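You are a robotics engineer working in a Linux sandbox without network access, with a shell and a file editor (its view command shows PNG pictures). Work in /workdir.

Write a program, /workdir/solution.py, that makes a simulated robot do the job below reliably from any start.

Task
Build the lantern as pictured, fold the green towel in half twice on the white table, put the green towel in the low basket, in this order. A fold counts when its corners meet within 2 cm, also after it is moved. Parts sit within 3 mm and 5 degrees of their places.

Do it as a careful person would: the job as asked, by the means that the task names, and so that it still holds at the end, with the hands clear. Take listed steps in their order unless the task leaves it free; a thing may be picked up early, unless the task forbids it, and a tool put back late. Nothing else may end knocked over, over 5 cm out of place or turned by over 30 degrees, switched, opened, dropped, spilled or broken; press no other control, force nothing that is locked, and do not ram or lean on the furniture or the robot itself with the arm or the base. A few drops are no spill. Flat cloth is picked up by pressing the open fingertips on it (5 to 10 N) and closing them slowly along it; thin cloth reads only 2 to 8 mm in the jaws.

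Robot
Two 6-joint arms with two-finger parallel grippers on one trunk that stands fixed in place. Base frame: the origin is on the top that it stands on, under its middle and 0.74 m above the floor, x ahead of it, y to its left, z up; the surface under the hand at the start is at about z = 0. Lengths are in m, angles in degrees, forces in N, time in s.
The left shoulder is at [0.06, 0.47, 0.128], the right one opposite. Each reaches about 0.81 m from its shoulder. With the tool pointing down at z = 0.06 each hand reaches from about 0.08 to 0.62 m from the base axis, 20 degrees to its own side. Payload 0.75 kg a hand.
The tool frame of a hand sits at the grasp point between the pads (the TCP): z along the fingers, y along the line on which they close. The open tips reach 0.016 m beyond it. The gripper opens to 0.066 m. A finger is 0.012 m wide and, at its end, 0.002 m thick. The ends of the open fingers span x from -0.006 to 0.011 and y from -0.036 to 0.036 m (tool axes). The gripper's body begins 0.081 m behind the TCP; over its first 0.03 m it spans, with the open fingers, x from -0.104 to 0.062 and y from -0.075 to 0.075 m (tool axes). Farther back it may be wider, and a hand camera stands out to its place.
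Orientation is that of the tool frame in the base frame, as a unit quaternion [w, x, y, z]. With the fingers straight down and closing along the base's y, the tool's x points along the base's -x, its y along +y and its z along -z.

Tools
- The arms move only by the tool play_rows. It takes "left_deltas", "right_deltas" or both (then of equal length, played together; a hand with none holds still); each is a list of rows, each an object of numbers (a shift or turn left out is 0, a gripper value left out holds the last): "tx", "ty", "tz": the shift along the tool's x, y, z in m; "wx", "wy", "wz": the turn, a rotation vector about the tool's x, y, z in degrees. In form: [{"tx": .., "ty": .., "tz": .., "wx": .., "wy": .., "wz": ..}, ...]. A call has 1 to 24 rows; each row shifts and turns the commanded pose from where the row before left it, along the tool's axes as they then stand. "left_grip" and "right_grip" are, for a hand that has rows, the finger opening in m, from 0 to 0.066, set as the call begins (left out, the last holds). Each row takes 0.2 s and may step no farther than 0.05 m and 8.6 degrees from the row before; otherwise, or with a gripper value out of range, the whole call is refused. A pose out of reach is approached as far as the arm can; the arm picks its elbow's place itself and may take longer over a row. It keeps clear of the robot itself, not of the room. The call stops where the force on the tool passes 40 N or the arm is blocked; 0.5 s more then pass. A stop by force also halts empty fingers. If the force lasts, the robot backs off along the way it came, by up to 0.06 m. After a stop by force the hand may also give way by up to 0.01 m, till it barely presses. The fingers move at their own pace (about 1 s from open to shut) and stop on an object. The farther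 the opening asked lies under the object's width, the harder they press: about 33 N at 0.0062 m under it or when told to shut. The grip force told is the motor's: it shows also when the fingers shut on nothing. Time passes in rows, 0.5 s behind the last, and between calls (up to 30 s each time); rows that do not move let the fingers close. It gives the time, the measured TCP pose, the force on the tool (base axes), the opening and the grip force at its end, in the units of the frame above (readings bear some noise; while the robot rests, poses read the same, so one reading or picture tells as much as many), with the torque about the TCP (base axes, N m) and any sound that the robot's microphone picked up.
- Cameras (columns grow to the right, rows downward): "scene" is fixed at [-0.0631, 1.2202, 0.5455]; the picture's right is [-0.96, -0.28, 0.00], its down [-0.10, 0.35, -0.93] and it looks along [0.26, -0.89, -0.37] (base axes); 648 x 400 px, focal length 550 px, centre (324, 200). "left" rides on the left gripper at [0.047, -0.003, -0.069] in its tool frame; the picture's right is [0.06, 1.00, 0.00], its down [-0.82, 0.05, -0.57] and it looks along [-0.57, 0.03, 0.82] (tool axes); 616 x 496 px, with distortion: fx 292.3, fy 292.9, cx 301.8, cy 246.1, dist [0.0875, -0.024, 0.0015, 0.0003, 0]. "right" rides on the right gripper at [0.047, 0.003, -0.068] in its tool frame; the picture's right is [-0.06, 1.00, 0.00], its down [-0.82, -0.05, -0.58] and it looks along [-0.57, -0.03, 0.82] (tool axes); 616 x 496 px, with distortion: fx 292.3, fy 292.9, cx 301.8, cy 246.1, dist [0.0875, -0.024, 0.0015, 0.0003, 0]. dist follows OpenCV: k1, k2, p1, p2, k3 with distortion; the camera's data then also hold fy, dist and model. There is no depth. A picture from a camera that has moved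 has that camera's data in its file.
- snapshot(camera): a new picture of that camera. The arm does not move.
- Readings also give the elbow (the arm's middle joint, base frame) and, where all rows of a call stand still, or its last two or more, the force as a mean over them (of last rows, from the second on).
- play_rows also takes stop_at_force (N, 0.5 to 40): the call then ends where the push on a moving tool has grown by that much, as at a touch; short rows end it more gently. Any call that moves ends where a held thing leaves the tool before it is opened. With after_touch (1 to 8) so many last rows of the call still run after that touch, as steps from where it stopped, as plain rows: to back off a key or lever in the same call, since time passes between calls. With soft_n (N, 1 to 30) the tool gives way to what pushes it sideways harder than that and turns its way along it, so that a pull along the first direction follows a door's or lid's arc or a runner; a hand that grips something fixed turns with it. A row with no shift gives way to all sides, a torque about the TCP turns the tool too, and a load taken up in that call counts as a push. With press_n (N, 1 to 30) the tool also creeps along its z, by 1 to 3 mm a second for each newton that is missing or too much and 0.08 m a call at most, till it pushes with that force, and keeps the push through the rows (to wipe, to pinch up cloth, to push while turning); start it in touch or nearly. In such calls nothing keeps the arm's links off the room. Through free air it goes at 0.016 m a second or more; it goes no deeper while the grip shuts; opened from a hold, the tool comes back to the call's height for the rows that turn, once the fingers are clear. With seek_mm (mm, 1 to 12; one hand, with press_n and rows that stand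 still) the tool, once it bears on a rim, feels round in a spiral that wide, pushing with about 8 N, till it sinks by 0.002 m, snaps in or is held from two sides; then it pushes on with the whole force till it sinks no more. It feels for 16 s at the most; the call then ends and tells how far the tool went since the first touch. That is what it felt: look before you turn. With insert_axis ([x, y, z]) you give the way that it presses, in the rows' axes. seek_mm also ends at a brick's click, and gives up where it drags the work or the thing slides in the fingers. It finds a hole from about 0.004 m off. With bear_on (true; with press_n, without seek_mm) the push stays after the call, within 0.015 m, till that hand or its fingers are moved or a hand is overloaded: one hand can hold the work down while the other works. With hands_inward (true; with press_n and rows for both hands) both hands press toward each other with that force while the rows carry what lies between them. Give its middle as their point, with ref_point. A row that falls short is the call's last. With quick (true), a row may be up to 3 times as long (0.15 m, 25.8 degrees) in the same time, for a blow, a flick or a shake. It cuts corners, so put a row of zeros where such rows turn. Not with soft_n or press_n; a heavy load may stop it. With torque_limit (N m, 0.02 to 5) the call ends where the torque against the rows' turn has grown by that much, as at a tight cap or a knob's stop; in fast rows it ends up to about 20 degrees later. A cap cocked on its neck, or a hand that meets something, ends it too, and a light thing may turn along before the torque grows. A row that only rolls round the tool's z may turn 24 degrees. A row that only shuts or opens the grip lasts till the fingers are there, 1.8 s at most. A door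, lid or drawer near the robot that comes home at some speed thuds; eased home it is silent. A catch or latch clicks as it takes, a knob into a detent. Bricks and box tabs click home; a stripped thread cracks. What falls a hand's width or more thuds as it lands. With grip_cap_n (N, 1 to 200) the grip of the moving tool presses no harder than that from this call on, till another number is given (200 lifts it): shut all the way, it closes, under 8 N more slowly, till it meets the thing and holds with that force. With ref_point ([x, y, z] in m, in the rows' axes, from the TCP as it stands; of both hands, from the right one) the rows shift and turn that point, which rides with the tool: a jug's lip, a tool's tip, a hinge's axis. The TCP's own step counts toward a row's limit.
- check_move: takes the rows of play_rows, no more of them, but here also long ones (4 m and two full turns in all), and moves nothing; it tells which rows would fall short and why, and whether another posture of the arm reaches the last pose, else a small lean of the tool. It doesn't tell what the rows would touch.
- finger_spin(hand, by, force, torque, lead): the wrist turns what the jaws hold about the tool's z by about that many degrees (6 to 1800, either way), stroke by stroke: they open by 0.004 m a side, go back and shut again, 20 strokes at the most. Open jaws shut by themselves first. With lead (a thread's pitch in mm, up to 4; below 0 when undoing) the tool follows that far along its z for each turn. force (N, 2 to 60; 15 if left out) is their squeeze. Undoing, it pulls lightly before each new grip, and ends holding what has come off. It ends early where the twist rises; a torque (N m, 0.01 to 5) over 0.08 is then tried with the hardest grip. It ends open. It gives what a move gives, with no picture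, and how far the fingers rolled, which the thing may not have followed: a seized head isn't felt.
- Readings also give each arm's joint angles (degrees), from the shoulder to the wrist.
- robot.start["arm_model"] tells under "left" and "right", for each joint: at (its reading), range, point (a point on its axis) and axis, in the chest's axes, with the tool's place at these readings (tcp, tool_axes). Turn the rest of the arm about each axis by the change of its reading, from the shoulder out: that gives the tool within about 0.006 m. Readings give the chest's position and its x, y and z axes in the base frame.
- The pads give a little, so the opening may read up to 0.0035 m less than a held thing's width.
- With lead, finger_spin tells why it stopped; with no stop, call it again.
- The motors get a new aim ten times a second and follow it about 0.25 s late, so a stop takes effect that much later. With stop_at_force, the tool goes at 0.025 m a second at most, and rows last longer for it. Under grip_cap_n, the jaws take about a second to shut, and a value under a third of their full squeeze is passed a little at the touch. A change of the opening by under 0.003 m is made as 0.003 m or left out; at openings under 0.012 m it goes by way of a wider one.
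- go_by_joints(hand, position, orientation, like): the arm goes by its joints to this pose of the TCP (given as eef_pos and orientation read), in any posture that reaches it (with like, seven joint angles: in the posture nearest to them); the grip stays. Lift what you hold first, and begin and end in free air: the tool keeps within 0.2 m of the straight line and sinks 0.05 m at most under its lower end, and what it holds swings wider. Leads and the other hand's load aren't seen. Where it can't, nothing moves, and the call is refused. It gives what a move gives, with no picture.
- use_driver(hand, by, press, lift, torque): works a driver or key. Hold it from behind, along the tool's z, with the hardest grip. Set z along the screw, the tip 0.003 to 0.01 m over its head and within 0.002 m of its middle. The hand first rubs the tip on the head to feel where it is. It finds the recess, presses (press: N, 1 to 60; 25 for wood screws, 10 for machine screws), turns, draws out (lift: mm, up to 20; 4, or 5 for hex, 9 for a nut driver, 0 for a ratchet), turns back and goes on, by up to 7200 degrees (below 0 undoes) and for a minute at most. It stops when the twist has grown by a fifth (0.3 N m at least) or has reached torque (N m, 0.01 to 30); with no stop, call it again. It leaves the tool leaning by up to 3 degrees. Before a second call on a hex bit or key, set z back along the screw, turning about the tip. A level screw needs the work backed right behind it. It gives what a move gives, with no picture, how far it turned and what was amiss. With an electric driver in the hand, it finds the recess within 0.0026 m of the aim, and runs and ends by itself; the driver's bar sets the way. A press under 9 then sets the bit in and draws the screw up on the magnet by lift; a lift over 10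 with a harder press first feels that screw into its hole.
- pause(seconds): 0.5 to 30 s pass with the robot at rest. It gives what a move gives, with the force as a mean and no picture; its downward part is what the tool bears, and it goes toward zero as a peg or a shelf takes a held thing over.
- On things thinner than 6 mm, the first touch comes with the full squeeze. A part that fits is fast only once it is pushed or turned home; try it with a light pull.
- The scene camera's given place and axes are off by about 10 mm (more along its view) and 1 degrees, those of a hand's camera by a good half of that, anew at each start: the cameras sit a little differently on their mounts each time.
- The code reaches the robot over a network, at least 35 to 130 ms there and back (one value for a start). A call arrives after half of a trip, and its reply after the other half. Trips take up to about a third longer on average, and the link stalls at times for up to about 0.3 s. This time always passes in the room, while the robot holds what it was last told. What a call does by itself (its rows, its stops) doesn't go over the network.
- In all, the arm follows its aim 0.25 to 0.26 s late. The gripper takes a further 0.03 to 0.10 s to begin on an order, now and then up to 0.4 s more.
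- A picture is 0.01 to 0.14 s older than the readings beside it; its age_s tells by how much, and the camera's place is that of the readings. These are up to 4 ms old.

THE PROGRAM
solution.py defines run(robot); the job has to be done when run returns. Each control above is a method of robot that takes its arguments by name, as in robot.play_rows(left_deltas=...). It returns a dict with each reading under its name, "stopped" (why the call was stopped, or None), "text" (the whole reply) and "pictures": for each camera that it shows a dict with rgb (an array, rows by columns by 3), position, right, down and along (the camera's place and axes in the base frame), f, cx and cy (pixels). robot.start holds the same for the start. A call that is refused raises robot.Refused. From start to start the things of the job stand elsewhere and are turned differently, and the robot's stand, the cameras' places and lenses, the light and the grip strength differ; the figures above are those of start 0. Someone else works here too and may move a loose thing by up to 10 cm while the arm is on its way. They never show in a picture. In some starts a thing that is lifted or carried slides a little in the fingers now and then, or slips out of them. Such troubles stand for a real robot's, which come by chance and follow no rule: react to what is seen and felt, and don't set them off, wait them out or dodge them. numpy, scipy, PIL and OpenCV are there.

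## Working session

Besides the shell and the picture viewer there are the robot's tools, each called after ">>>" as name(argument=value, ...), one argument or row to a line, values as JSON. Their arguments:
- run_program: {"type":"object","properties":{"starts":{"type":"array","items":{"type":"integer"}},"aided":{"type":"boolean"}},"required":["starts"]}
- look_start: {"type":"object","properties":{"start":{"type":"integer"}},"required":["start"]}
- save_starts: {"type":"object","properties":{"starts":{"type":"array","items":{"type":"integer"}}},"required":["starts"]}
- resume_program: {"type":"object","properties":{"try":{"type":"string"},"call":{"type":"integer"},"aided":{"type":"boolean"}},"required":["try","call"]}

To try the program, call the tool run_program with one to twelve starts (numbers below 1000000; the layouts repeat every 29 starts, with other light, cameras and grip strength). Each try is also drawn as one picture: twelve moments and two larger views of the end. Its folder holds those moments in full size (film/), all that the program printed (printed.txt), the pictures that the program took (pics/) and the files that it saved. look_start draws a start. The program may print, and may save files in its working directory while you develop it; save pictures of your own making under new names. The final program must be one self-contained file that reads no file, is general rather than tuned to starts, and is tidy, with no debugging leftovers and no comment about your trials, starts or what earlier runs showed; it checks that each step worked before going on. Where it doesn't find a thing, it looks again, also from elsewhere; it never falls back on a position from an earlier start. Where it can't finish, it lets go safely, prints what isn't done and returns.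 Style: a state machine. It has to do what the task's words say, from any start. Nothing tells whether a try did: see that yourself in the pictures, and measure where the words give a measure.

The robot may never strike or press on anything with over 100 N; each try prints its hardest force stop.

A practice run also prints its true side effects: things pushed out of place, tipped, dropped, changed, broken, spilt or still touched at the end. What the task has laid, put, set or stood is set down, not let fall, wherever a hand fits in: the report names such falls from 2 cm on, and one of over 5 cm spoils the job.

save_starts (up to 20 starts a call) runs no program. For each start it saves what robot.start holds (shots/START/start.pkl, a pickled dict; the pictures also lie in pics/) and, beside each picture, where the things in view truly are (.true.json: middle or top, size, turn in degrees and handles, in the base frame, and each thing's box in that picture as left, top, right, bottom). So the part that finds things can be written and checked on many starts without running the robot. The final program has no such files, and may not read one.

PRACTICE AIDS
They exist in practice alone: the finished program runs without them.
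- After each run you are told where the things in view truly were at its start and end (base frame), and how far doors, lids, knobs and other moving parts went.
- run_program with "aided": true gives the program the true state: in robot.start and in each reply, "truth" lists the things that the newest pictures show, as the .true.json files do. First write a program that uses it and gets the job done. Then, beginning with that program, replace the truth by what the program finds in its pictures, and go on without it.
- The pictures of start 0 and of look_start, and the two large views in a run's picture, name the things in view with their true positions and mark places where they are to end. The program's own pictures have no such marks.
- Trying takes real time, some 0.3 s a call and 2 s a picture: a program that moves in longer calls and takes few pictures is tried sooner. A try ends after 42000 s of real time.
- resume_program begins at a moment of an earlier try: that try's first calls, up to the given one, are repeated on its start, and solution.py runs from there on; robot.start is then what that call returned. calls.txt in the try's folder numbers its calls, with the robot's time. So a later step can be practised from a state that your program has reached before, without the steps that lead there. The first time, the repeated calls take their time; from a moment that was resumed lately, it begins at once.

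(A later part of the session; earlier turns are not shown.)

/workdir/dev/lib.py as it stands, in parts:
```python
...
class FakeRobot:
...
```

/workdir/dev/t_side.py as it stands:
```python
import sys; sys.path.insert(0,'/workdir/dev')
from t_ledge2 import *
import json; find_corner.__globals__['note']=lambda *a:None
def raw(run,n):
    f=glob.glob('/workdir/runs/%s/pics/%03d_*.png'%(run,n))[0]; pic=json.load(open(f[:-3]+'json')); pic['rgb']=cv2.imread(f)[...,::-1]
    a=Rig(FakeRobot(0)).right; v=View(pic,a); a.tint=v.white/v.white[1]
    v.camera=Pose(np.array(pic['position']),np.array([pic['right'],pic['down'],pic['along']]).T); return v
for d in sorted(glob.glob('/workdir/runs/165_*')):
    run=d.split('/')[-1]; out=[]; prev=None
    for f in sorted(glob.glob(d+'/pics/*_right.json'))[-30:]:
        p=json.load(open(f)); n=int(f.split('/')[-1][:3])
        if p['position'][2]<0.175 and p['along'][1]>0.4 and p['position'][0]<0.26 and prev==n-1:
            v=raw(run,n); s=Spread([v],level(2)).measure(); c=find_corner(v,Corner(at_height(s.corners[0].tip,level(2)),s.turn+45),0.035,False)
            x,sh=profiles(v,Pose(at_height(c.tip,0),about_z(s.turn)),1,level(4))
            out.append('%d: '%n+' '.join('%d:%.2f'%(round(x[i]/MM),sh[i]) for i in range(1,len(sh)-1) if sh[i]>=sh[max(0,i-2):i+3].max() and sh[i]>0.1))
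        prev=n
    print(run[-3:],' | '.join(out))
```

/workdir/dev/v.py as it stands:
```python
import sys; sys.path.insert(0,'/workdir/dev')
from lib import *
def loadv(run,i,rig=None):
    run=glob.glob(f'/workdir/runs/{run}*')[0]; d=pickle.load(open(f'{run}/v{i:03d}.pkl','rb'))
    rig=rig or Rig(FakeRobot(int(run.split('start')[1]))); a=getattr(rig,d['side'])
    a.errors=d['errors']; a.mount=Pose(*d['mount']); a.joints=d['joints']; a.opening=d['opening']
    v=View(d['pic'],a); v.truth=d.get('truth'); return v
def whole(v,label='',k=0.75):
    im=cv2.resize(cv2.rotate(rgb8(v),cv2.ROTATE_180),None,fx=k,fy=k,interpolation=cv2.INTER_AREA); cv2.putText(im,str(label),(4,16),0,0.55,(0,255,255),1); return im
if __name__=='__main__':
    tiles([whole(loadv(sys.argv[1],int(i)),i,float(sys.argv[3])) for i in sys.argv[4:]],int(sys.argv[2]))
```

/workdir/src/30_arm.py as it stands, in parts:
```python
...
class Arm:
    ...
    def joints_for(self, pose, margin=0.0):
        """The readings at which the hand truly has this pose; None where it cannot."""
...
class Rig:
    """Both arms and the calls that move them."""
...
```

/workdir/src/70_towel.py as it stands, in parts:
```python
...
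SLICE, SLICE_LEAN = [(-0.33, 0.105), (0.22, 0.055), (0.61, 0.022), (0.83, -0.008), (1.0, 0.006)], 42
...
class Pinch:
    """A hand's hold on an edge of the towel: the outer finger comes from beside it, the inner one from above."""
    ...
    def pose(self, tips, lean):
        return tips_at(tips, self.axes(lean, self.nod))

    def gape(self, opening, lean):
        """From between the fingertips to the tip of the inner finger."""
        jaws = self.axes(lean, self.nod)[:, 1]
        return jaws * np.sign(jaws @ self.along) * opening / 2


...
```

View /workdir/out/m.png

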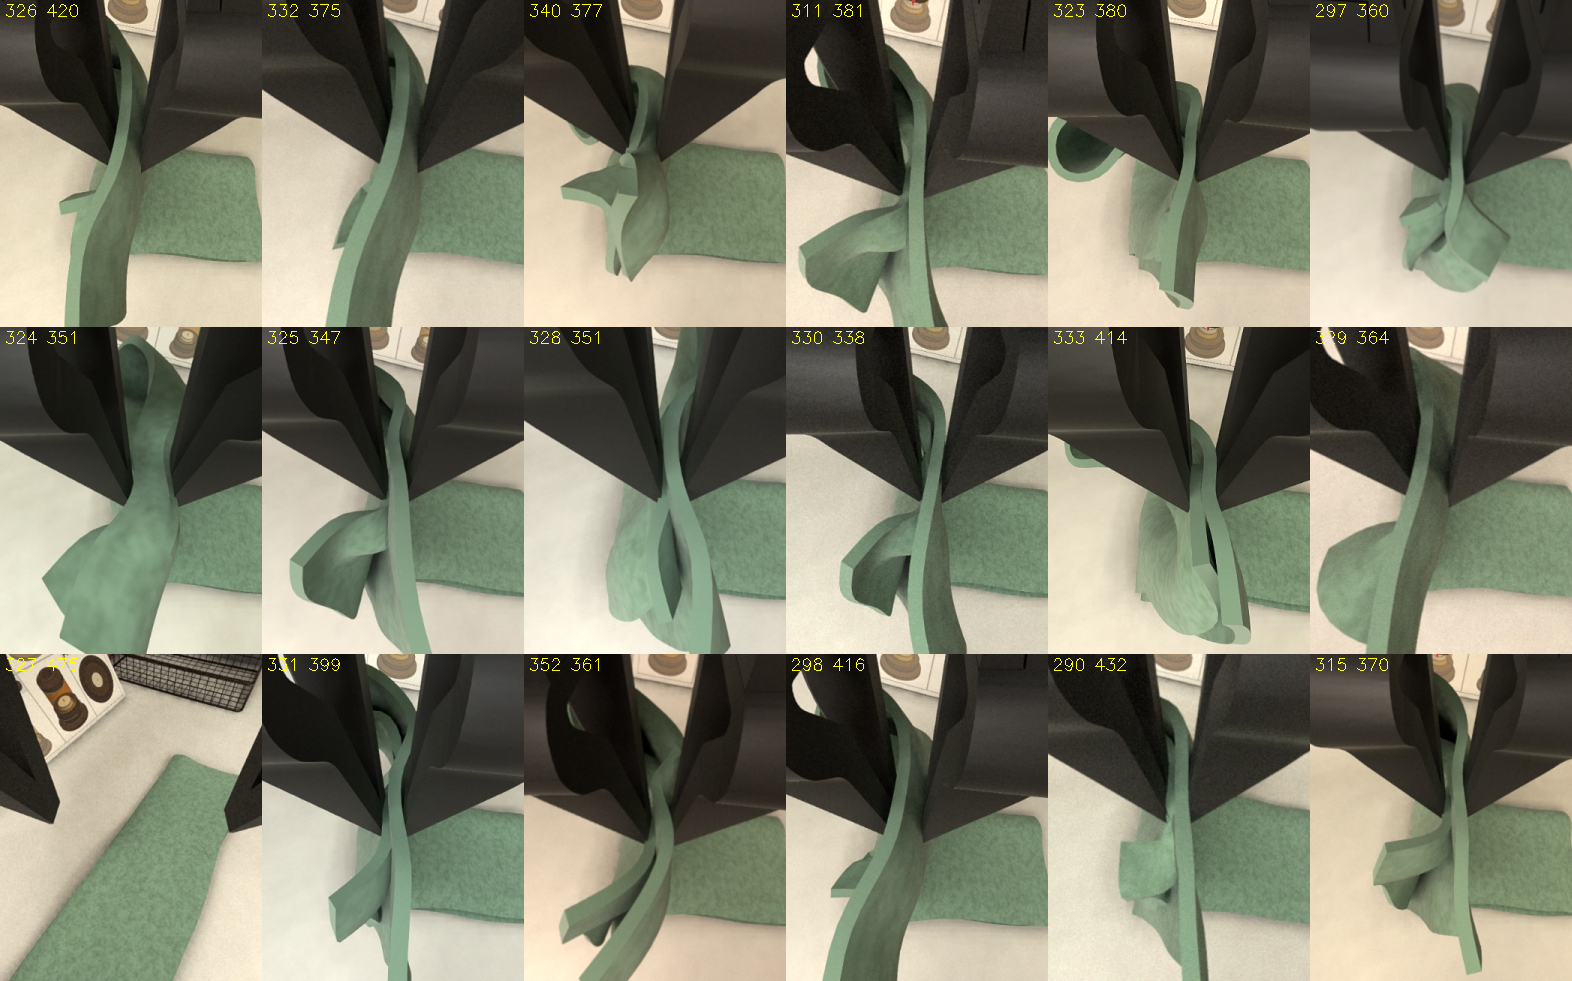

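```bash
cd /workdir && python3 dev/tb.py 155 156 157 158 159 160 161 162 163 164 2>&1 | cut -c1-420; for s in 283 286 290 291 292 293 294 295 296 297 298 299; do echo -n "$s: "; awk '/== fold_twice/{f=1} f' runs/155_start$s/notes.txt | grep -E "^(shut|misfit|ledge|pinch left)" | head -6 | tr -s ' ' | tr '\n' ';' | cut -c1-330; echo; done; sed -n 252,275p src/70_towel.py
```

```text
283 pick !the fingers have missed the band |pick !the crown has been moved |F2 p12,13,3 l2,6,9 M14 |sl p11,13,2 l3,6,9 M14 |tug L14 F10 p11,15,21 l3,6,11 M23 | L10 | S2 |pick w10.2 |
      BASKET p9,5,10 l2,3,7 M12 | L13
286 pick !the crown is not held as it should be |F2 p11,19,5 l-2,2,4 M19 |sl p11,19,5 l-1,3,5 M19 |tug L17 F8 p14,21,20 l-2,4,12 M23 | L4 | S0 |pick w10.6 |
      BASKET p6,3,-5 l-7,-3,-6 M11 | L13
290 pick !the glass has been moved |chec !the crown does not sit in its place |F2 p13,4,-4 l-3,2,18 M27 | L11 | S4 |pick w9.9 |
      BASKET p6,-3,-14 l0,5,18 M26 | L10
291 surv !some of the lantern's parts are not in sig |F2 p13,10,-2 l6,9,5 M15 |tug L17 F10 p14,11,5 l7,8,6 M15 | L7 | S4 |pick w11.2 |
      BASKET p8,1,-1 l8,10,4 M11 | L12
292 pick !the fingers have missed the band |F2 p11,12,-3 l0,2,0 M15 |tug L17 F6 p10,13,-1 l1,2,-1 M14 | L13 | S0 |pick w10.5 |
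      BASKET p8,4,-12 l0,1,-6 M20 |tug L22 F8 r29 p8,4,-6 l0,1,-6 M15 | L12
293 pick !a finger has come down on the glass |fit_ !stopped in row 10 (left hand): the held th |F2 p11,10,-10 l-10,0,-3 M22 |tug L21 F12 p17,19,4 l-6,3,-3 M19 |tug L15 F6 p18,20,6 l-5,3,-5 M20 | L15 | S3 |pick w10.9 |
      BASKET p10,14,-4 l-9,5,-2 M19 |tug L21 F6 r22 p12,14,-2 l-8,7,0 M17 |tug L17 F11 r14 p12,13,0 l-7,6,0 M14 |tug L15 F13 r17 p12,14,1 l-6,7,0 M15 | L13
294 F2 p12,9,-5 l-4,1,2 M18 |tug L18 F10 p13,10,3 l-4,2,3 M13 | L8 | S9 |pick w10.3 |
      BASKET p5,6,-3 l-7,2,-1 M10 | L8
295 F2 p12,9,-16 l-1,5,-13 M30 |tug L33 F10 p13,10,-9 l0,5,-14 M26 |tug L18 F5 p14,11,-2 l0,6,-16 M25 | L13 | S0 |pick w10.5 |
      BASKET p4,12,-12 l-14,-11,6 M29 |tug L24 F7 r28 p4,11,-13 l-15,-11,3 M27 | !a corner of the towel is not where it was
296 pick !the tealight has been moved |F2 p12,13,6 l1,8,11 M15 |sl p12,13,5 l2,9,10 M15 | L12 |SIDE L14 F6 p12,14,5 l1,6,4 M15 | S4 |pick w10.8 |
      BASKET p8,7,1 l0,7,5 M9 | L9
297 F2 p8,19,-2 l-6,0,4 M21 |sl p8,19,-2 l-6,0,4 M21 |tug L19 F10 p10,21,2 l-6,2,4 M21 | L18 |SIDE L12 F8 p10,21,2 l-6,0,-2 M21 | S1 |pick w9.6 |
      BASKET p3,6,-12 l-7,-3,-4 M18 |tug L18 F12 r33 p4,8,-4 l-8,-2,-2 M12 | L12
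298 pick !stopped in row 4 (left hand): the held thi |pick !stopped in row 4 (left hand): the held thi |pick !the fingers have missed the band |F2 p10,27,11 l-1,5,7 M27 |sl p10,27,11 l-2,5,6 M27 |tug L21 F9 p11,26,12 l-1,7,5 M26 |tug L18 F8 p11,26,14 l0,8,5 M27 |tug L15 F8 p10,26,15 l0,9,6 M27 | L13 | S2 |pick !stopped in row 9 (right hand): the force o |let_go p10,28,16 l0,6,5 M28 |sl p10,28,15 l-1,5,4 M28 |tug L17 
299 surv !the right hand does not see the lantern's  |pick !the glass has been moved |F2 p12,3,-4 l3,5,13 M18 |tug L20 F10 p13,4,-2 l4,6,13 M17 |tug L18 F6 p12,2,0 l5,6,10 M13 | L13 | S7 |pick w9.4 |
      BASKET p15,1,-3 l8,7,10 M18 |tug L22 F12 r33 p15,0,-4 l8,6,9 M19 | L21
290 tug L24 F8 p14,4,-3 l-2,3,18 M26 |tug L17 F8 p13,3,-4 l-1,3,18 M25 |tug L15 F8 p14,4,-3 l1,4,17 M23 | L15 |SIDE L19 F6 p14,4,-3 l0,3,8 M18 | S0 |sl p14,4,-3 l-2,2,8 M19 | L20 | S8 |pick w9.6 |
      BASKET p7,-4,-13 l-1,3,9 M22 |tug L21 F10 r28 p7,-8,-8 l-1,6,15 M21 |tug L16 F11 r22 p8,-7,-5 l0,8,16 M20 | L16
298 tug L20 F9 p11,26,12 l-1,5,5 M26 |tug L18 F9 p11,27,17 l0,8,7 M28 | L10 | S2 |sl p11,27,18 l-1,6,5 M27 | L14 | S-1 |pick w13.7 |
      BASKET p3,20,10 l-5,7,2 M21 |tug L17 F10 r30 p4,22,15 l-5,7,4 M23 |tug L15 F8 r24 p5,24,16 l-4,8,4 M25 | L13
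295 fold !a corner of the towel is not where it was |fold !a corner of the towel is not where it was |fold !a corner of the towel is not where it was |fold !a corner of the towel is not where it was |fold !a corner of the towel is not where it was |fold !a corner of the towel is not where it was |fold !a corner of the towel is not where it was |fold !a corner of the towel is not where it was
293 F2 p13,12,2 l-4,16,24 M30 |chec !a corner of the fold is not to be seen |let_go p13,12,2 l-4,16,24 M30 |chec !a corner of the fold is not to be seen |let_go p13,12,2 l-4,16,24 M30 |chec !a corner of the fold is not to be seen |let_go p13,12,2 l-4,16,24 M30 |chec !a corner of the fold is not to be seen |let_go p13,12,2 l-4,16,24 M30 |chec !a corner of the fold is not to be seen |let_go p13,12,2 l-4,16,24 M30 |chec
299 open !a corner of the towel is not where it was |open !a corner of the towel is not where it was |open !a corner of the towel is not where it was |open !a corner of the towel is not where it was |open !a corner of the towel is not where it was |open !a corner of the towel is not where it was |open !a corner of the towel is not where it was |open !a corner of the towel is not where it was
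298  p8,24,9 l0,7,6 M25
295  p12,9,-4 l4,9,-17 M29
298 
      BASKET p3,20,11 l-4,10,6 M22 |tug L16 F11 r29 p5,24,16 l-4,9,8 M25 | L13
297 
      BASKET p1,5,-14 l-5,-1,-2 M19 | L19
283: pinch left nod 0 off 0.1 touch 3.2 a 43.7 side 51.3 [ 0.1 -0.2 5.2];shut 5.4;misfit left [ 6. 17.] [8.8 8.2];ledge 14.0;ledge 10.0;ledge 2.0;

286: pinch left nod 0 off 1.8 touch 3.0 a 44.0 side 50.9 [0.9 1.7 9.1];shut 6.7;misfit left [ 4. 22.] [7. 9.];ledge 17.0;ledge 4.0;ledge 0.0;

290: pinch left nod 0 off 1.6 touch 3.2 a 43.4 side 51.2 [0.4 0. 5.4];shut 6.1;misfit left [19. 18.] [19. 12.];ledge 11.0;ledge 4.0;shut 9.9;

291: pinch left nod 0 off 3.1 touch 3.2 a 43.6 side 51.3 [0.5 0.3 7.1];shut 6.6;misfit left [-4. 19.] [-2.1 16.1];ledge 17.0;ledge 7.0;ledge 4.0;

292: pinch left nod 0 off 1.9 touch 3.1 a 43.6 side 50.1 [-0.7 -0.5 7.6];shut 6.5;misfit left [-2. 23.] [-1.1 12.1];ledge 17.0;ledge 13.0;ledge 0.0;

293: pinch left nod 0 off 1.6 touch 1.9 a 43.4 side 50.8 [-0.1 -0.1 3. ];shut 7.6;misfit left [ 7. 25.] [ 1.9 20.1];ledge 21.0;ledge 15.0;ledge 15.0;

294: pinch left nod 0 off 0.4 touch 2.7 a 43.5 side 50.9 [-1.6 0.1 1.5];shut 6.6;misfit left [ 5. 18.] [ 3.9 19.1];ledge 18.0;ledge 8.0;ledge 9.0;

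295: pinch left nod 0 off 1.0 touch 2.4 a 43.4 side 50.4 [-0.3 -0.1 -2.5];shut 6.2;misfit left [-16. 29.] [-13. 35.8];ledge 33.0;ledge 18.0;ledge 13.0;

296: pinch left nod 0 off -1.0 touch 2.5 a 44.5 side 51.6 [ 0.2 -1.4 -0.4];shut 4.8;misfit left [ 9. 12.] [9.8 4.2];ledge 12.0;ledge 14.0;ledge 4.0;

297: pinch left nod 0 off -0.2 touch 3.0 a 43.2 side 51.2 [0.4 0.2 2.1];shut 7.2;misfit left [ 3. 27.] [ 6.1 10.9];ledge 19.0;ledge 18.0;ledge 12.0;

298: pinch left nod 0 off -1.3 touch 3.5 a 43.3 side 50.5 [ 0.9 -0.9 0.6];shut 7.8;misfit left [ 4. 17.] [9. 3.];ledge 21.0;ledge 18.0;ledge 15.0;

299: pinch left nod 0 off -1.6 touch 2.7 a 43.6 side 50.7 [ 0.3 -1.5 -1. ];shut 7.1;misfit left [-1. 14.] [-1. 8.];ledge 20.0;ledge 18.0;ledge 13.0;

            if length((corner.tip - guess.tip)[:2]) < 0.025:
                break
        return frame, frame.inward(np.pad(Spread([view], height).rim, ((0, 0), (0, 1))))

    def straddle(self, pinch, corner, layers):
        """Sets the open fingers astride the edge beside a corner and presses them down."""
        arm, lean = pinch.arm, rise_angle(layers, pinch.opening)
        scooping = [(pinch.depth, pinch.aside, rise_angle(layers, 0))] if layers > 1 else []
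        frame, rim = self.sight_edge(pinch, corner, layers, [(0.01, pinch.aside, lean)] + scooping)
        edge, R = frame.outward(np.array([edge_at(rim, pinch.aside), pinch.aside, 0])), pinch.axes(lean, pinch.nod)
        middle = edge + pinch.along * (pinch.depth - pinch.opening / 2)
        touch = self.touch(arm, middle + UP * layers * 0.002, R, pinch.opening)
        give = 0.007 * length((middle - arm.shoulder)[:2])             # the arm is the softer the farther it reaches
        arm.move(tips_at(at_height(middle, touch - give), R), step=0.002, free=False)
        pinch.depth, pinch.aside = (arm.tips - edge) @ pinch.along + pinch.opening / 2, frame.inward(arm.tips)[1]
        note("pinch", arm.side, "nod", pinch.nod, "off", frame.inward(edge)[0] / MM, "touch", touch / MM, "a", pinch.depth / MM, "side", pinch.aside / MM, arm.force)

    def narrow(self, arm, opening, pose, step):
        """Sets the grip on the way to a pose; loose cloth between the fingers comes and goes, so that is no slip."""
        for attempt in range(3):
            try:
                return arm.play(arm.line(pose, step=step) + [None] * (1 if opening else 3), opening, free=False)
            except Slip:
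                continue
```

```bash
cd /workdir && ls -lt dev | head -50 | awk '{print $6,$7,$8,$9}' | tr '\n' ';'; echo; grep -l -i slice dev/*.py; echo; cat dev/p_s2.py | head -40; echo ----; cat dev/p_s3.py | head -40; echo ---; cat dev/relay.py | head -60
```

```text
   ;Jan 3 21:19 t_hold.py;Jan 3 21:19 t_left2.py;Jan 3 21:17 t_pick.py;Jan 3 21:17 t_left.py;Jan 3 21:16 crops.py;Jan 3 20:30 t_side.py;Jan 3 14:03 t_ledge3.py;Jan 3 14:02 t_ledge2.py;Jan 3 12:15 tb.py;Jan 3 12:15 hooks.py;Jan 3 12:14 pm.py;Jan 3 12:14 meas.py;Jan 3 11:54 unused.py;Jan 3 09:44 flapx.py;Jan 3 09:43 x.py;Jan 3 09:36 t_sweep.py;Jan 3 09:36 t_weave.py;Jan 3 09:13 t_ledge.py;Jan 3 08:39 tugb.py;Jan 3 07:59 tug.py;Jan 3 07:59 tt.py;Jan 3 07:52 side.py;Jan 3 07:19 f2a.py;Jan 3 07:12 f2all.py;Jan 3 07:11 flaps.py;Jan 3 06:21 t_lean.py;Jan 3 05:35 cyc7.py;Jan 3 05:33 tails.py;Jan 3 05:33 scs.py;Jan 3 03:18 sc1.py;Jan 3 03:16 f2stat.py;Jan 3 02:47 left_behind.py;Jan 3 01:48 p_s3.py;Jan 3 00:15 p_s2.py;Jan 2 22:57 cyc6.py;Jan 2 21:28 p_ly.py;Jan 2 21:27 t_ly.py;Jan 2 14:09 cyc5.py;Jan 2 14:08 t_lay.py;Jan 2 13:42 bs.py;Jan 2 11:36 cy.py;Jan 2 11:36 cyc4.py;Jan 2 11:18 cyc.py;Jan 2 11:15 vz.py;Jan 2 11:05 cyc3.py;Jan 2 10:43 cyc2.py;Jan 2 10:14 f2.py;Jan 2 06:08 moved.py;Jan 2 05:05 st.py;
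dev/cyc5.py
dev/p_s3.py

resume_from({209:('106_start209',320),213:('106_start213',315)})
----
resume_from({234:('115_start234',474),239:('115_start239',568),236:('115_start236',434),238:('115_start238',401)})
def _pick(job):
    T=job.towel; H=T.hands; arm=T.right; H.park(T.left)
    pinch=Pinch(arm,T.spread.turn+90,-90,-0.032,np.clip(0.02+T.overhang,0.036,0.048)); H.slice_under(pinch,T.spread.corners[0])
    note('shut',arm.opening/MM,T.spread.corners[0].tip/MM); tr(job,''); p=arm.tips
    for inward,z,lean in ((0.025,0.075,30),(0.04,0.1,20),(0.055,0.13,12)):
        H.carry({arm:[(at_height(p,z)+pinch.along*inward,pinch.axes(lean,pinch.nod),4)]},0,free=True); arm.look(); tr(job,'')
    H.carry({arm:[(at_height(p,0.075)+pinch.along*0.025,pinch.axes(30,pinch.nod),5),(p+UP*0.003,pinch.axes(42,pinch.nod),5)]},0); H.release(arm,away=-arm.target.R[:,2]*0.06); tr(job,'')
    return None
Job.pick_up_towel=_pick
---
def relay(job,T,L,R,tops,bottoms,bias,spread=0.0,apex=0.19,end=(0.0,0.02)):
    for a in (L,R): tops[a]=T.take(a,tops[a])
    truth(job,'taken')
    v=unit(at_height(bottoms[L].tip-bottoms[R].tip,0)); u=np.cross(UP,v); out={L:v,R:-v}
    Rs={a:a.target.R for a in (L,R)}
    T.carry({a:[(tops[a].inset(HELD)-u*0.02+UP*0.05,Rs[a])] for a in (L,R)},[4])
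    for a in (L,R):
        b=find_corner(a.look(),bottoms[a],0.025,uppermost=False); bottoms[a]=b or bottoms[a]
    v=unit(at_height(bottoms[L].tip-bottoms[R].tip,0)); u=np.cross(UP,v); out={L:v,R:-v}
    Rs={a:about_z(wrapped(heading(-u-out[a])-tops[a].inward))@Rs[a] for a in (L,R)}
    g={a:at_height(bottoms[a].tip,0)-(u+out[a])*HELD/2**.5 for a in (L,R)}
    T.carry({a:[(g[a]-u*(apex-bias+0.02)+UP*apex+out[a]*spread,Rs[a])] for a in (L,R)},[9]); truth(job,'apex'); note(L.tips*1e3,R.tips*1e3,L.force,R.force)
    T.carry({a:[(g[a]-u*(apex-bias)+UP*apex+out[a]*spread,Rs[a]),(g[a]-u*(0.04-min(bias,0.02))+UP*0.04+out[a]*spread,Rs[a]),(g[a]-u*end[0]+UP*end[1]+out[a]*spread,Rs[a])] for a in (L,R)},[2,10,4]); truth(job,'down'); note((L.tips-g[L])*1e3,(R.tips-g[R])*1e3,L.force,R.force,L.opening*1e3,R.opening*1e3)
    T.release(L,R,opening=0.04); truth(job,'released')
    for a in (L,R):
        t=find_corner(a.look(),Corner(at_height(bottoms[a].tip,level(2)),bottoms[a].inward),0.04)
        note('err',a.side,t and (t.tip-bottoms[a].tip)*1e3); tops[a]=t or Corner(at_height(bottoms[a].tip,level(2)),bottoms[a].inward)
def fold2(job,T,L,R,got,goals,spin,pitch,bias=0.01,apex=0.125,end=(0.0,0.035),held=0.013):
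    v=unit(at_height(goals[L].tip-goals[R].tip,0)); u=np.cross(UP,v); out={L:v,R:-v}
    Rs={a:a.target.R for a in (L,R)}
    g={a:at_height(goals[a].tip,0)-(u+out[a])*held/2**.5 for a in (L,R)}
    def ax(a,share): return turned(v*(-pitch)*share)@about_z(spin*share*(1 if a is L else -1))@Rs[a]
    T.carry({a:[(g[a]-u*(apex-bias+0.025)+UP*apex,ax(a,0.6))] for a in (L,R)},[9]); truth(job,'apex')
    T.carry({a:[(g[a]-u*(apex-bias)+UP*apex,ax(a,0.7)),(g[a]-u*(0.055-bias)+UP*0.055,ax(a,1)),(g[a]-u*end[0]+UP*end[1],ax(a,1))] for a in (L,R)},[2,6,4]); truth(job,'down'); note((L.tips-g[L])*1e3,(R.tips-g[R])*1e3,L.force,R.force,L.opening*1e3,R.opening*1e3)
    L.look(); R.look()
    T.release(L,R,opening=0.05); truth(job,'released')
def sideviews(job,T,L,R,goals):
    T.park(R); L.travel(T.camera_over(L,goals[L].tip+[0.03,-0.02,0],-70,0.13,20),0.15,OPEN); L.look(); T.park(L)
    R.travel(T.camera_over(R,goals[R].tip+[0.03,0.02,0],70,0.13,20),0.15,OPEN); R.look(); T.look_at(np.array([0.27,-0.01,0]))
def hangfold(job,T,L,R,got,top=0.33,x0=0.17,touch=0.275,trail=0.05,half=0.15,look=True):
    span=length((got[L].inset(HELD)-got[R].inset(HELD))[:2]); y=(got[L].tip[1]+got[R].tip[1])/2
    Rs={a:about_z(wrapped((-45 if a is L else 45)-got[a].inward))@a.target.R for a in (L,R)}
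    def st(*pts): return {a:[(np.array([x,y+(span/2 if a is L else -span/2),z]),Rs[a]) for x,z in pts] for a in (L,R)}
    T.carry(st((x0+0.02,0.1),(x0,top),(x0,top)),[5,10,3]); truth(job,'hanging')
    T.carry(st((x0+trail,touch),(x0+trail+0.05,touch-0.03)),[5,4]); truth(job,'trailing')
    xa=x0+trail+0.05+(touch-0.03-half)
    T.carry(st((xa,half)),[7]); truth(job,'apex'); 
    vs={a:a.look() for a in (L,R)}
    T.carry(st((xa-half+0.07,0.08)),[6]); truth(job,'mid')
    vs={a:a.look() for a in (L,R)}
    return Rs,vs
def rolled(a,L,d,t,l0,l1,az0,az1=0,roll0=0):
    sg=1 if a is L else -1
    return hand_axes(az0+wrapped(-sg*90-sg*d*az1-az0)*t,l0+(l1-l0)*t)@about_z(roll0-sg*d*180*t)
def rollfold(job,T,L,R,goals,ways,l1=52,bias=0.01,apex=0.125,end=(0.0,0.038),held=(0.009,0.014),look=True):
    v=unit(at_height(goals[L].tip-goals[R].tip,0)); u=np.cross(v,UP); out={L:v,R:-v}
    g={a:at_height(goals[a].tip,0)-u*held[0]-out[a]*held[1] for a in (L,R)}
    def ax(a,t): return rolled(a,L,1,t,ways[a][1],l1,ways[a][0])
    s0={a:at_height(a.tips,0) for a in (L,R)}; ap={a:g[a]-u*(apex-bias+0.02) for a in (L,R)}
    T.carry({a:[((s0[a]+ap[a])/2+UP*apex*0.6,ax(a,0.25)),(ap[a]+UP*apex,ax(a,0.5))] for a in (L,R)},[7,7]); truth(job,'apex')
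    T.carry({a:[(g[a]-u*(apex-bias)+UP*apex,ax(a,0.6)),(g[a]-u*(0.055-bias)+UP*0.055,ax(a,0.9)),(g[a]-u*end[0]+UP*end[1],ax(a,1))] for a in (L,R)},[3,8,4]); truth(job,'down'); note((L.tips-g[L])*1e3,(R.tips-g[R])*1e3,L.force,R.force,L.opening*1e3,R.opening*1e3)
    L.look(); R.look()
    T.rig.play({a:[None]*4 for a in (L,R)},{a:0.04 for a in (L,R)},free=False)
    T.carry({a:[(a.target.outward(TIPS)+UP*0.04+out[a]*0.03,a.target.R)] for a in (L,R)},[4]); truth(job,'released')
def relay2(job,T,L,R,tops,bottoms,stops,spread=0.003,take=True,spin=0,mark=None):
    if take:
        for a in (L,R): tops[a]=T.take(a,tops[a])
        truth(job,'taken')
        v=unit(at_height(bottoms[L].tip-bottoms[R].tip,0)); u=np.cross(UP,v)
        T.carry({a:[(tops[a].inset(HELD)-u*0.02+UP*0.05,a.target.R)] for a in (L,R)},[4])
```

```bash
cd /workdir && for f in cyc5 cyc6 cyc7; do echo "--- $f"; cut -c1-260 dev/$f.py | head -42; done; for s in 283 286 290 291 292 293 294 295 296 297 298 299; do echo -n "$s: "; grep -E "^== (fold_twice|fold_once|end|even_end)" runs/155_start$s/notes.txt | awk '{print $2,$(NF-2),$NF}' | uniq -w7 | tr '\n' ';'; echo; done
```

```text
--- cyc5

# repeated carries on the table with the slicing entry; the last one goes into the basket
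S0=list(SLICE); L0=list(LAY)
SL={'A':S0,'B':S0[:3]+[(0.030,-0.008),(0.036,0.006)],'C':S0[:3]+[(0.028,-0.016),(0.034,-0.008)]}
LA={'d':L0,'n':[(0.06,0.25,0.33,12,6),(0.14,0.25,0.235,12,7),(0.10,0.3,0.195,12,4),(0.02,0.5,0.115,12,6),(-0.05,0.75,0.055,30,5),(-0.085,0.75,0.038,30,4)],
    'l':L0[:4]+[(-0.03,0.75,0.05,24,5),(-0.055,0.75,0.026,24,3),(-0.085,0.75,0.024,24,4)]}
def cyc(job,s='A',y='d',basket=0):
    global SLICE,LAY
    T=job.towel; H=T.hands; arm=T.right; SLICE=SL[s]; LAY=LA[y]
    T.look_over(); S=T.spread; job.y0=getattr(job,'y0',S.corners[0].tip[1]+0.125)
    try: T.pick_up()
    except Trouble as t:
        note('TROUBLE',t)
        if 'layers' not in str(t): tr(job,'')
        tr(job,''); H.let_go(); tr(job,''); return False
    if basket: T.lay_in()
    else:
        F=Pose(np.array([0.272,job.y0,-0.004]),about_z(90)); q=Pinch(arm,90,-90,0,0); c=S.depth/2+T.pinch.aside
        H.carry({arm:[(F.outward(np.array([x-0.01,c*sh,z])),q.axes(le),rows) for x,sh,z,le,rows in LAY]},0); tr(job,'')
        H.release(arm,away=-arm.target.R[:,2]*0.07)
    tr(job,''); return True
def cycles(job):
    tr(job,'')
    for v in VARIANTS:
        for k in range(2):
            note('== cyc',str(v).replace(' ',''),'call',job.rig.robot.n,'real 0')
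            try:
                if cyc(job,**v): break
            except Trouble as t: note('TROUBLE',t); return
        if np.ptp(LAST[0][:,:2],axis=0).max()>0.06: break
def _pick(job): cycles(job); job.in_basket=True; return 'finish'
Job.pick_up_towel=_pick
_r=np.random.RandomState(START)
VARIANTS=[dict(s='ABC'[(START+i)%3],y='dnl'[(START//3+i+i//3)%3]) for i in range(5)]; VARIANTS[-1].update(basket=1,y='dnl'[START%3])
BAIL=4; MEND=True
--- cyc6

# repeated carries on the table with the slicing entry; the last one goes into the basket
CL={'A':CLOSING,'B':[(0.035,42,0),(0.024,32,0.004),(0.024,20,0.012),(0,20,0.012)],'C':[(0.035,40,0),(0.02,30,0.0),(0,25,0.003)],'D':[(0.035,42,0),(0.022,42,0),(0.022,15,0.02),(0,15,0.02)]}
def cyc(job,s='A',basket=0):
    global CLOSING
    T=job.towel; H=T.hands; arm=T.right; CLOSING=CL[s]
    T.look_over(); S=T.spread; job.y0=getattr(job,'y0',S.corners[0].tip[1]+0.125)
    try: T.pick_up()
    except Trouble as t:
        note('TROUBLE',t)
        if 'layers' not in str(t): tr(job,'')
        tr(job,''); H.let_go(); tr(job,''); return False
    if basket: T.lay_in()
    else:
        F=Pose(np.array([0.272,job.y0,-0.004]),about_z(90)); q=Pinch(arm,90,-90,0,0); c=S.depth/2+T.pinch.aside
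        H.carry({arm:[(F.outward(np.array([x-0.01,c*sh,z])),q.axes(le),rows) for x,sh,z,le,rows in LAY]},0); tr(job,'')
        H.release(arm,away=-arm.target.R[:,2]*0.07)
    tr(job,''); return True
def cycles(job):
    tr(job,'')
    for v in VARIANTS:
        for k in range(2):
            note('== cyc',str(v).replace(' ',''),'call',job.rig.robot.n,'real 0')
            try:
                if cyc(job,**v): break
            except Trouble as t: note('TROUBLE',t); return
        if np.ptp(LAST[0][:,:2],axis=0).max()>0.06: break
def _pick(job): cycles(job); job.in_basket=True; return 'finish'
Job.pick_up_towel=_pick
VARIANTS=[dict(s=c) for c in {209:'BCDA',210:'CDBA',211:'DBAC',214:'BADC',217:'CADB',221:'DACB'}[START]]; VARIANTS[-1].update(basket=1)
BAIL=4; MEND=True
resume_from({209:('106_start209',421),210:('106_start210',346),211:('106_start211',378),214:('106_start214',409),217:('106_start217',448),221:('106_start221',366)})
--- cyc7
# repeated carries on the table with different landings
L0=list(LAY)
LA={'d':L0,
    'e':[(0.04,0.25,0.31,35,6),(0.11,0.25,0.22,48,7),(0.075,0.3,0.18,48,4),(0.005,0.5,0.105,45,6),(-0.05,0.6,0.055,30,5),(-0.085,0.6,0.038,30,4)],
    'f':[(0.04,0.25,0.31,45,6),(0.10,0.25,0.21,65,7),(0.07,0.3,0.17,65,4),(0.0,0.5,0.105,55,6),(-0.05,0.6,0.055,30,5),(-0.085,0.6,0.038,30,4)]}
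def cyc(job,y='d',basket=0):
    global LAY
    T=job.towel; H=T.hands; arm=T.right; LAY=LA[y]
    T.look_over(); S=T.spread; job.y0=getattr(job,'y0',S.corners[0].tip[1]+0.125)
    c=LAST[0]; T.overhang=(c[0,1]-c[:,1].min())
    try: T.pick_up()
    except Trouble as t:
        note('TROUBLE',t)
        if 'layer' not in str(t): tr(job,'')
        tr(job,''); H.let_go(); tr(job,''); return False
    if basket: T.lay_in()
    else:
        F=Pose(np.array([0.272,job.y0,-0.004]),about_z(90)); q=Pinch(arm,90,-90,0,0); c=S.depth/2+T.pinch.aside
        H.carry({arm:[(F.outward(np.array([x-0.01,c*sh,z])),q.axes(le),rows) for x,sh,z,le,rows in LAY]},0); tr(job,'')
        H.release(arm,away=-arm.target.R[:,2]*0.07)
    tr(job,''); return True
def cycles(job):
    tr(job,'')
    for v in VARIANTS:
        for k in range(2):
            note('== cyc',str(v).replace(' ',''),'call',job.rig.robot.n,'real 0')
            try:
                if cyc(job,**v): break
            except Trouble as t: note('TROUBLE',t); return
        if np.ptp(LAST[0][:,:2],axis=0).max()>0.06: break
def _pick(job): cycles(job); job.in_basket=True; return None
Job.pick_up_towel=_pick
VARIANTS=[dict(y=c) for c in {245:'efdef',249:'fedfe',247:'efedf'}[START]]
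BAIL=4; MEND=True
resume_from({245:('120_start245',354),249:('120_start249',355),247:('120_start247',422)})
283: fold_once 278 424;fold_twice 322 515;even_end 376 627;end 440 805;
286: fold_once 264 398;fold_twice 305 483;even_end 355 578;end 420 752;
290: fold_once 308 465;fold_twice 372 584;even_end 405 664;end 457 828;
291: fold_once 318 476;fold_twice 366 566;even_end 398 635;end 463 801;
292: fold_once 285 421;fold_twice 357 543;even_end 390 612;end 473 820;
293: fold_once 277 416;fold_twice 323 510;even_end 356 577;end 490 891;
294: fold_once 251 408;fold_twice 290 491;even_end 321 553;end 386 729;
295: fold_once 268 407;fold_twice 304 496;even_end 335 573;end 430 799;
296: fold_once 267 399;fold_twice 315 497;even_end 366 594;end 428 754;
297: fold_once 258 402;fold_twice 303 488;even_end 355 586;end 459 842;
298: fold_once 305 455;fold_twice 356 561;even_end 409 672;end 926 1596;
299: fold_once 312 499;fold_twice 379 634;even_end 411 703;end 507 931;
```

```bash
cd /workdir && grep -n -A22 "def site" src/50_lantern.py; grep -n -A14 "^def hand_hull" src/*.py | cut -d- -f3-; for s in 283 286 290 291 292 293 294 295 296 297 298 299; do echo -n "$s: "; awk '/== fold_twice/{exit} /^spread/{l=$0} END{print l}' runs/155_start$s/notes.txt | tr -s ' '; done; sed -n '/def play/,/def line/p' src/30_arm.py | head -90
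```

```text
243:    def site(self):
244-        """Where to build: a spot with room round it, in easy reach and well away from the towel."""
245-        spots = self.ground.chart.points().reshape(-1, 3)
246-        reach = np.linalg.norm(spots[:, :2] - self.arm.shoulder[:2], axis=1)
247-        gaps = np.min([np.linalg.norm(spots - place, axis=1) - shape.radius
248-                       for shape, place in self.places.items() if shape is not FOOT], axis=0) - FOOT.radius
249-        room = self.ground.room.ravel()
250-        merit = (2 * np.minimum(gaps, 0.045) + np.minimum(spots[:, 1] - self.ground.towel_side, 0.29) + np.minimum(room, 0.12)
251-                 - 0.3 * np.maximum(np.abs(reach - 0.32) - 0.05, 0))
252-        staying = np.linalg.norm(spots - self.places[FOOT], axis=1) < 0.005
253-        usable = (gaps > 0.015) & (room > 0.07) & (self.ground.bare_room.ravel() > 0.03) & (0.2 < reach) & (reach < 0.45)
254-        return spots[np.where(staying, merit + 0.015, np.where(usable, merit, -1)).argmax()]
255-
256-    def pick(self, shape):
257-        arm, part = self.arm, Pose(self.places[shape], self.tilt)
258-        level, askew = part.p[2] if part.p[2] > 0.01 else 0.0, part.tilt() > 1
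259-        self.tries += 1
260-        if is_lying(part):
261-            yaw, self.lean, part = self.way_to_lying(shape, part)
262-            over = UP * (shape.radius + 0.015)
263-        else:
264-            yaw, self.lean = self.best_way(shape, part, range(-20, 36, 5), pitch=22.5 if shape is BAND else 10)
265-            over = part.R[:, 2] * (shape.height - GRIP[shape][1] + 0.004)
src/50_lantern.py:23:def hand_hull(opening):
    """Points on the outside of the hand, tool frame."""
    half = opening / 2 / MM
    fingers = [(x + (x - 2.5) * share * 1.3, side * (half + 3 + 19 * share), 16 - 44 * share)
               for x in (-6, 2.5, 11) for side in (1, -1) for share in (0, 0.25, 0.5, 1, 1.5)]
    body = [(x, y, -81) for x in (-35, 0, 35) for y in (-75, -40, 0, 40, 75)]
    ends = [(x, y, z) for x, z in ((-104, -81), (-70, -81), (45, -52), (66, -62)) for y in (-25, 0, 25)]
    return np.array(fingers + body + ends) * MM


def clearance(points, posts):
    """Least distance of points from upright posts (x, y, radius, height)."""
    aside = np.linalg.norm(points[:, None, :2] - posts[:, :2], axis=2) - posts[:, 2]
    above = points[:, 2:] - posts[:, 3]
    return np.where((aside > 0) & (above > 0), np.hypot(aside, above), np.maximum(aside, above)).min()
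283: spread 1 687.8 [262.5 58.5] 0.0 [ 188. -180.2] [ 330.2 -170. ] [338.1 294.2] [193.8 290.1]
286: spread 1 697.2 [260. 64.] -0.4 [ 179.9 -178.1] [ 322.1 -174.1] [344.1 316.1] [193.9 292.1]
290: spread 1 679.2 [267. 67.5] 1.4 [ 194. -164.2] [ 336.2 -158.1] [342.1 312.2] [195.8 280.1]
291: spread 1 690.7 [263. 69.] 1.2 [ 194. -170.2] [ 336.2 -158. ] [336.1 304.2] [185.8 300.1]
292: spread 1 683.5 [274.5 71.5] 2.3 [ 204. -172.2] [ 346.2 -160. ] [348. 326.2] [199.8 292. ]
293: spread 1 698.8 [260. 66.] 0.6 [ 184. -172.2] [ 334.2 -160. ] [334.1 300.2] [187.8 296.1]
294: spread 1 711.6 [262.5 64.5] 1.3 [ 188. -180.2] [ 332.2 -172. ] [338.1 320.2] [191.8 290. ]
295: spread 1 708.1 [254.5 124. ] 1.9 [ 182. -124.2] [ 326.2 -112. ] [328.1 382.2] [181.8 350. ]
296: spread 1 688.2 [261. 58.5] -0.1 [ 186. -180.2] [ 328.2 -170.1] [338.1 294.1] [191.9 290.1]
297: spread 1 704.2 [259.5 58. ] -0.5 [ 181.9 -178.2] [ 330.2 -172.1] [336.2 290.1] [189.9 292.2]
298: spread 1 690.0 [265. 59.] 1.9 [ 198. -180.3] [ 340.2 -166. ] [332. 296.2] [189.7 286. ]
299: spread 1 674.6 [261. 68.] 3.1 [ 193.9 -166.2] [ 336.2 -160.1] [328. 320.2] [185.7 278. ]
    def play(self, path, grip=None, **options):
        return self.rig.play({self: path}, {self: grip}, **options)

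    def go(self, pose, grip=None):
        return self.play(self.swing(pose), grip)

    def move(self, *poses, step=0.02, **options):
        return self.play(self.line(*poses, step=step), **options)

    def hold_still(self, rows, grip=None, **options):
        return self.play([None] * rows, grip, free=False, **options)

    def above(self, pose, height):
        """The pose with the fingertips raised to this height, drawn in where the reach ends."""
        lifted = pose.shifted(UP * max(0.0, height - pose.outward(TIPS)[2]))
        for inward in np.arange(0, 0.2, 0.01) if lifted.p[2] > pose.p[2] else []:
            drawn_in = lifted.shifted(-direction(self.bearing(pose.p)) * inward)
            if self.reaches(drawn_in) and self.needs(drawn_in)[2] > 32:
                return drawn_in
        return pose

    def rise(self, height):
        """Rows that bring the fingertips up to this height."""
        start = self.target
        top = self.above(start, height)
        return self.line(top, step=0.03) if top.p[2] > start.p[2] + 0.005 else []

    def travel(self, pose, height, grip=None):
        """Goes to a pose with the fingertips at least this high on the way."""
        above = self.above(pose, height)
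        path = self.rise(height)
        path += self.swing(above, start=path[-1] if path else None)
        if above.p[2] > pose.p[2]:
            path += self.line(pose, step=0.025, start=above)
        return self.play(path, grip)

    def ease_down(self, pose, drop):
        """Rows that come straight down onto a pose; each joint ends from the same side every time."""
        top, start = pose.shifted(UP * drop), self.target
        path = self.line(start.shifted(UP * max(0.0, top.p[2] - start.p[2])), top, step=0.008)
        side = np.where(self.needs(pose) - path[-1] < -0.02, -1, 1)
        return path + [path[-1] - side * [0.3, 0, 0, 0.5, 0, 0], path[-1], path[-1]] + self.line(pose, step=0.002, start=top)

    def look(self):
        return View(self.rig.robot.snapshot(camera=self.side)["pictures"][self.side], self)

    def get_to_know_camera(self, views):
        self.mount = find_mount(views, self.mount)
        self.tint = np.median([view.white / view.white[1] for view in views], axis=0)

    def viewpoint(self, place, spot, twist=0.0):
        """The hand at `place` with `spot` in the part of the picture that the fingers leave free."""
        sight = spot - place - UP * 0.06
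        lean = np.degrees(np.arctan2(length(sight[:2]) + 0.04, -sight[2])) - 24
        return Pose(place, turned(unit(sight) * twist) @ hand_axes(heading(sight), lean))


class Rig:
    """Both arms and the calls that move them."""

    def __init__(self, robot):
        self.robot = robot
        self.left, self.right = Arm(self, "left"), Arm(self, "right")

    def play(self, paths, grips, free=True, **options):
        """Plays paths of joint angles together; None is a row that stands still."""
        todo = {arm: list(path) for arm, path in paths.items()}
        while any(todo.values()):
            rows = {arm: [] for arm in todo}
            while any(todo.values()) and max(map(len, rows.values())) < 21:
                for arm, path in todo.items():
                    joints = path.pop(0) if path else None
                    rows[arm] += [STILL] if joints is None else arm.rows_to(joints)
                for some in rows.values():
                    some += [STILL] * (max(map(len, rows.values())) - len(some))
            call = {arm.side + "_deltas": some for arm, some in rows.items()}
            call.update({arm.side + "_grip": float(np.clip(grip, 0, OPEN)) for arm, grip in grips.items() if grip is not None})
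            reply = self.robot.play_rows(**call, **options)
            self.left.read(reply)
            self.right.read(reply)
            cut_short = reply["stopped"] or any("out of reach" in key for key in reply)
            for arm in todo:
                if cut_short:
                    arm.restart()
                elif "press_n" in options:
                    arm.follow_press()
                elif free and not any(todo.values()):
                    arm.learn()
            if reply["stopped"] and "stop_at_force" not in options:
                raise (Slip if "left the tool" in reply["stopped"] else Trouble)(reply["stopped"].split(";")[0])
```

```bash
cd /workdir && cat > dev/t_reach2.py <<'EOF'
import sys; sys.path.insert(0,'/workdir/dev')
from t_ledge2 import *
rig=Rig(FakeRobot(0)); L,R=rig.left,rig.right
p=Pinch(R,90,-90,-0.032,0.04)
for c in ([0.19,-0.18],[0.18,-0.19],[0.2,-0.16]):
    print('right',c,[ (lambda q:None if q is None else round(q[2]))(R.joints_for(p.pose(np.array([c[0]+0.032+b,c[1]+s*0.04,0])+p.gape(o,42),42))) for s,b,o in [(s,b,0.055) for s,b in SLICE]+[(1,0.006,0.012)]])
for c in ([0.19,0.29],[0.185,0.32],[0.24,0.29]):
  for lean in (42,35,28):
    for yaw in (0,15,30):
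        p=Pinch(L,-90-yaw,90,0.05,0.04)
        print(c,lean,yaw,[ (lambda q:None if q is None else round(q[2]))(L.joints_for(p.pose(np.array([c[0]+0.05+b,c[1]-s*0.04,0])+p.gape(o,lean),lean),margin=4)) for s,b,o in [(s,b,0.055) for s,b in SLICE]+[(1,0.006,0.012)]], L.joints_for(p.pose(np.array([c[0]+0.05,c[1]-0.04,0])+p.gape(0.012,lean),lean)))
print(FakeRobot(0).start['arm_model']['left'])
EOF
python3 dev/t_reach2.py 2>&1 | cut -c1-900
```

```text
right [0.19, -0.18] [129, 135, 138, 141, 138, 141]
right [0.18, -0.19] [132, 138, 141, 144, 141, 144]
right [0.2, -0.16] [125, 131, 134, 136, 133, 136]
[0.19, 0.29] 42 0 [133, 142, 148, 152, 149, 151] [-23.69  -0.51 152.17 -79.26  38.59  45.81]
[0.19, 0.29] 42 15 [126, 136, 141, 146, 143, 144] [-21.35   4.32 145.07 -64.67  47.37  46.53]
[0.19, 0.29] 42 30 [119, 129, 134, 140, 136, 136] [-21.65   9.06 137.52 -53.47  55.48  48.59]
[0.19, 0.29] 35 0 [131, 140, 145, 149, 146, 149] [-28.99  -3.06 149.65 -66.42  33.19  28.38]
[0.19, 0.29] 35 15 [126, 135, 140, 144, 141, 143] [-26.4    1.35 143.81 -56.3   42.52  34.03]
[0.19, 0.29] 35 30 [120, 129, 134, 139, 136, 136] [-26.09   5.75 137.45 -47.63  50.77  39.5 ]
[0.19, 0.29] 28 0 [130, 138, 142, 146, 143, 146] [-34.19  -4.09 146.59 -49.8   30.56   7.97]
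[0.19, 0.29] 28 15 [125, 134, 138, 142, 139, 141] [-31.68  -0.47 142.04 -45.42  39.15  19.45]
[0.19, 0.29] 28 30 [121, 129, 134, 138, 135, 136] [-30.96   3.27 136.98 -40.04  46.85  28.8 ]
[0.185, 0.32] 42 0 [135, 144, 150, 155, 152, 154] [-15.75  -2.65 155.09 -74.15  42.03  48.3 ]
[0.185, 0.32] 42 15 [128, 138, 144, 149, 146, 147] [-14.56   2.44 147.9  -60.91  49.97  49.74]
[0.185, 0.32] 42 30 [121, 131, 137, 143, 140, 139] [-15.83   7.21 140.53 -50.48  57.25  52.02]
[0.185, 0.32] 35 0 [134, 143, 148, 153, 150, 152] [-21.84  -5.84 153.04 -63.6   36.47  32.24]
[0.185, 0.32] 35 15 [128, 138, 143, 148, 145, 146] [-20.02  -1.08 147.1  -53.92  44.99  38.03]
[0.185, 0.32] 35 30 [122, 132, 138, 143, 140, 140] [-20.47   3.43 140.85 -45.53  52.44  43.43]
[0.185, 0.32] 28 0 [132, 141, 146, 150, 147, 149] [-27.9   -7.39 150.43 -49.42  33.11  13.41]
[0.185, 0.32] 28 15 [128, 137, 142, 146, 143, 145] [-25.83  -3.43 145.79 -44.49  41.14  24.27]
[0.185, 0.32] 28 30 [124, 133, 138, 142, 139, 140] [-25.64   0.48 140.79 -38.9   48.2   33.2 ]
[0.24, 0.29] 42 0 [122, 132, 138, 143, 140, 142] [-19.     5.78 142.79 -72.33  41.61  42.06]
[0.24, 0.29] 42 15 [115, 125, 131, 137, 133, 134] [-17.65  10.42 135.27 -59.53  50.85  43.45]
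[0.24, 0.29] 42 30 [107, 118, 124, 130, 126, 126] [-18.32  15.04 127.39 -49.46  59.57  46.17]
[0.24, 0.29] 35 0 [121, 130, 136, 141, 137, 140] [-23.51   3.58 140.64 -60.85  37.03  27.1 ]
[0.24, 0.29] 35 15 [115, 125, 130, 135, 132, 133] [-21.91   7.77 134.38 -51.79  46.44  32.79]
[0.24, 0.29] 35 30 [108, 119, 125, 130, 126, 126] [-22.08  12.   127.69 -43.91  55.    38.54]
[0.24, 0.29] 28 0 [119, 128, 133, 138, 134, 137] [-28.07   2.54 137.99 -46.68  34.71   9.95]
[0.24, 0.29] 28 15 [114, 124, 129, 134, 130, 132] [-26.44   6.03 133.03 -42.16  43.28  20.49]
[0.24, 0.29] 28 30 [110, 119, 125, 130, 126, 126] [-26.24   9.61 127.66 -37.    51.12  29.57]
{'at': [42.12, 12.58, 0.0, 75.69, -0.1, 92.61, 41.84], 'range': [[-175.0, 175.0], [-104.0, 70.0], [0.0, 0.0], [2.0, 178.0], [-175.0, 175.0], [-105.0, 126.0], [-175.0, 175.0]], 'point': [[0.06, 0.47, -0.048], [0.06, 0.47, 0.0], [0.06, 0.47, 0.0], [0.1516, 0.3872, 0.2799], [0.2998, 0.2531, 0.2859], [0.374, 0.1861, 0.289], [0.3729, 0.1873, 0.1842]], 'axis': [[0.0, 0.0, -1.0], [0.6707, 0.7417, 0.0], [0.0, 0.0, 0.0], [0.6707, 0.7417, 0.0], [-0.7414, 0.6704, -0.0303], [0.6706, 0.7418, 0.0017], [0.0101, -0.0115, 0.9999]], 'slides': [False, False, False, False, False, False, False], 'tcp': [0.372, 0.1884, 0.0892], 'tool_axes': [[-0.9999, 0.0041, 0.0094], [0.0042, 0.9999, 0.0114], [-0.0093, 0.0115, -0.9999]]}
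```

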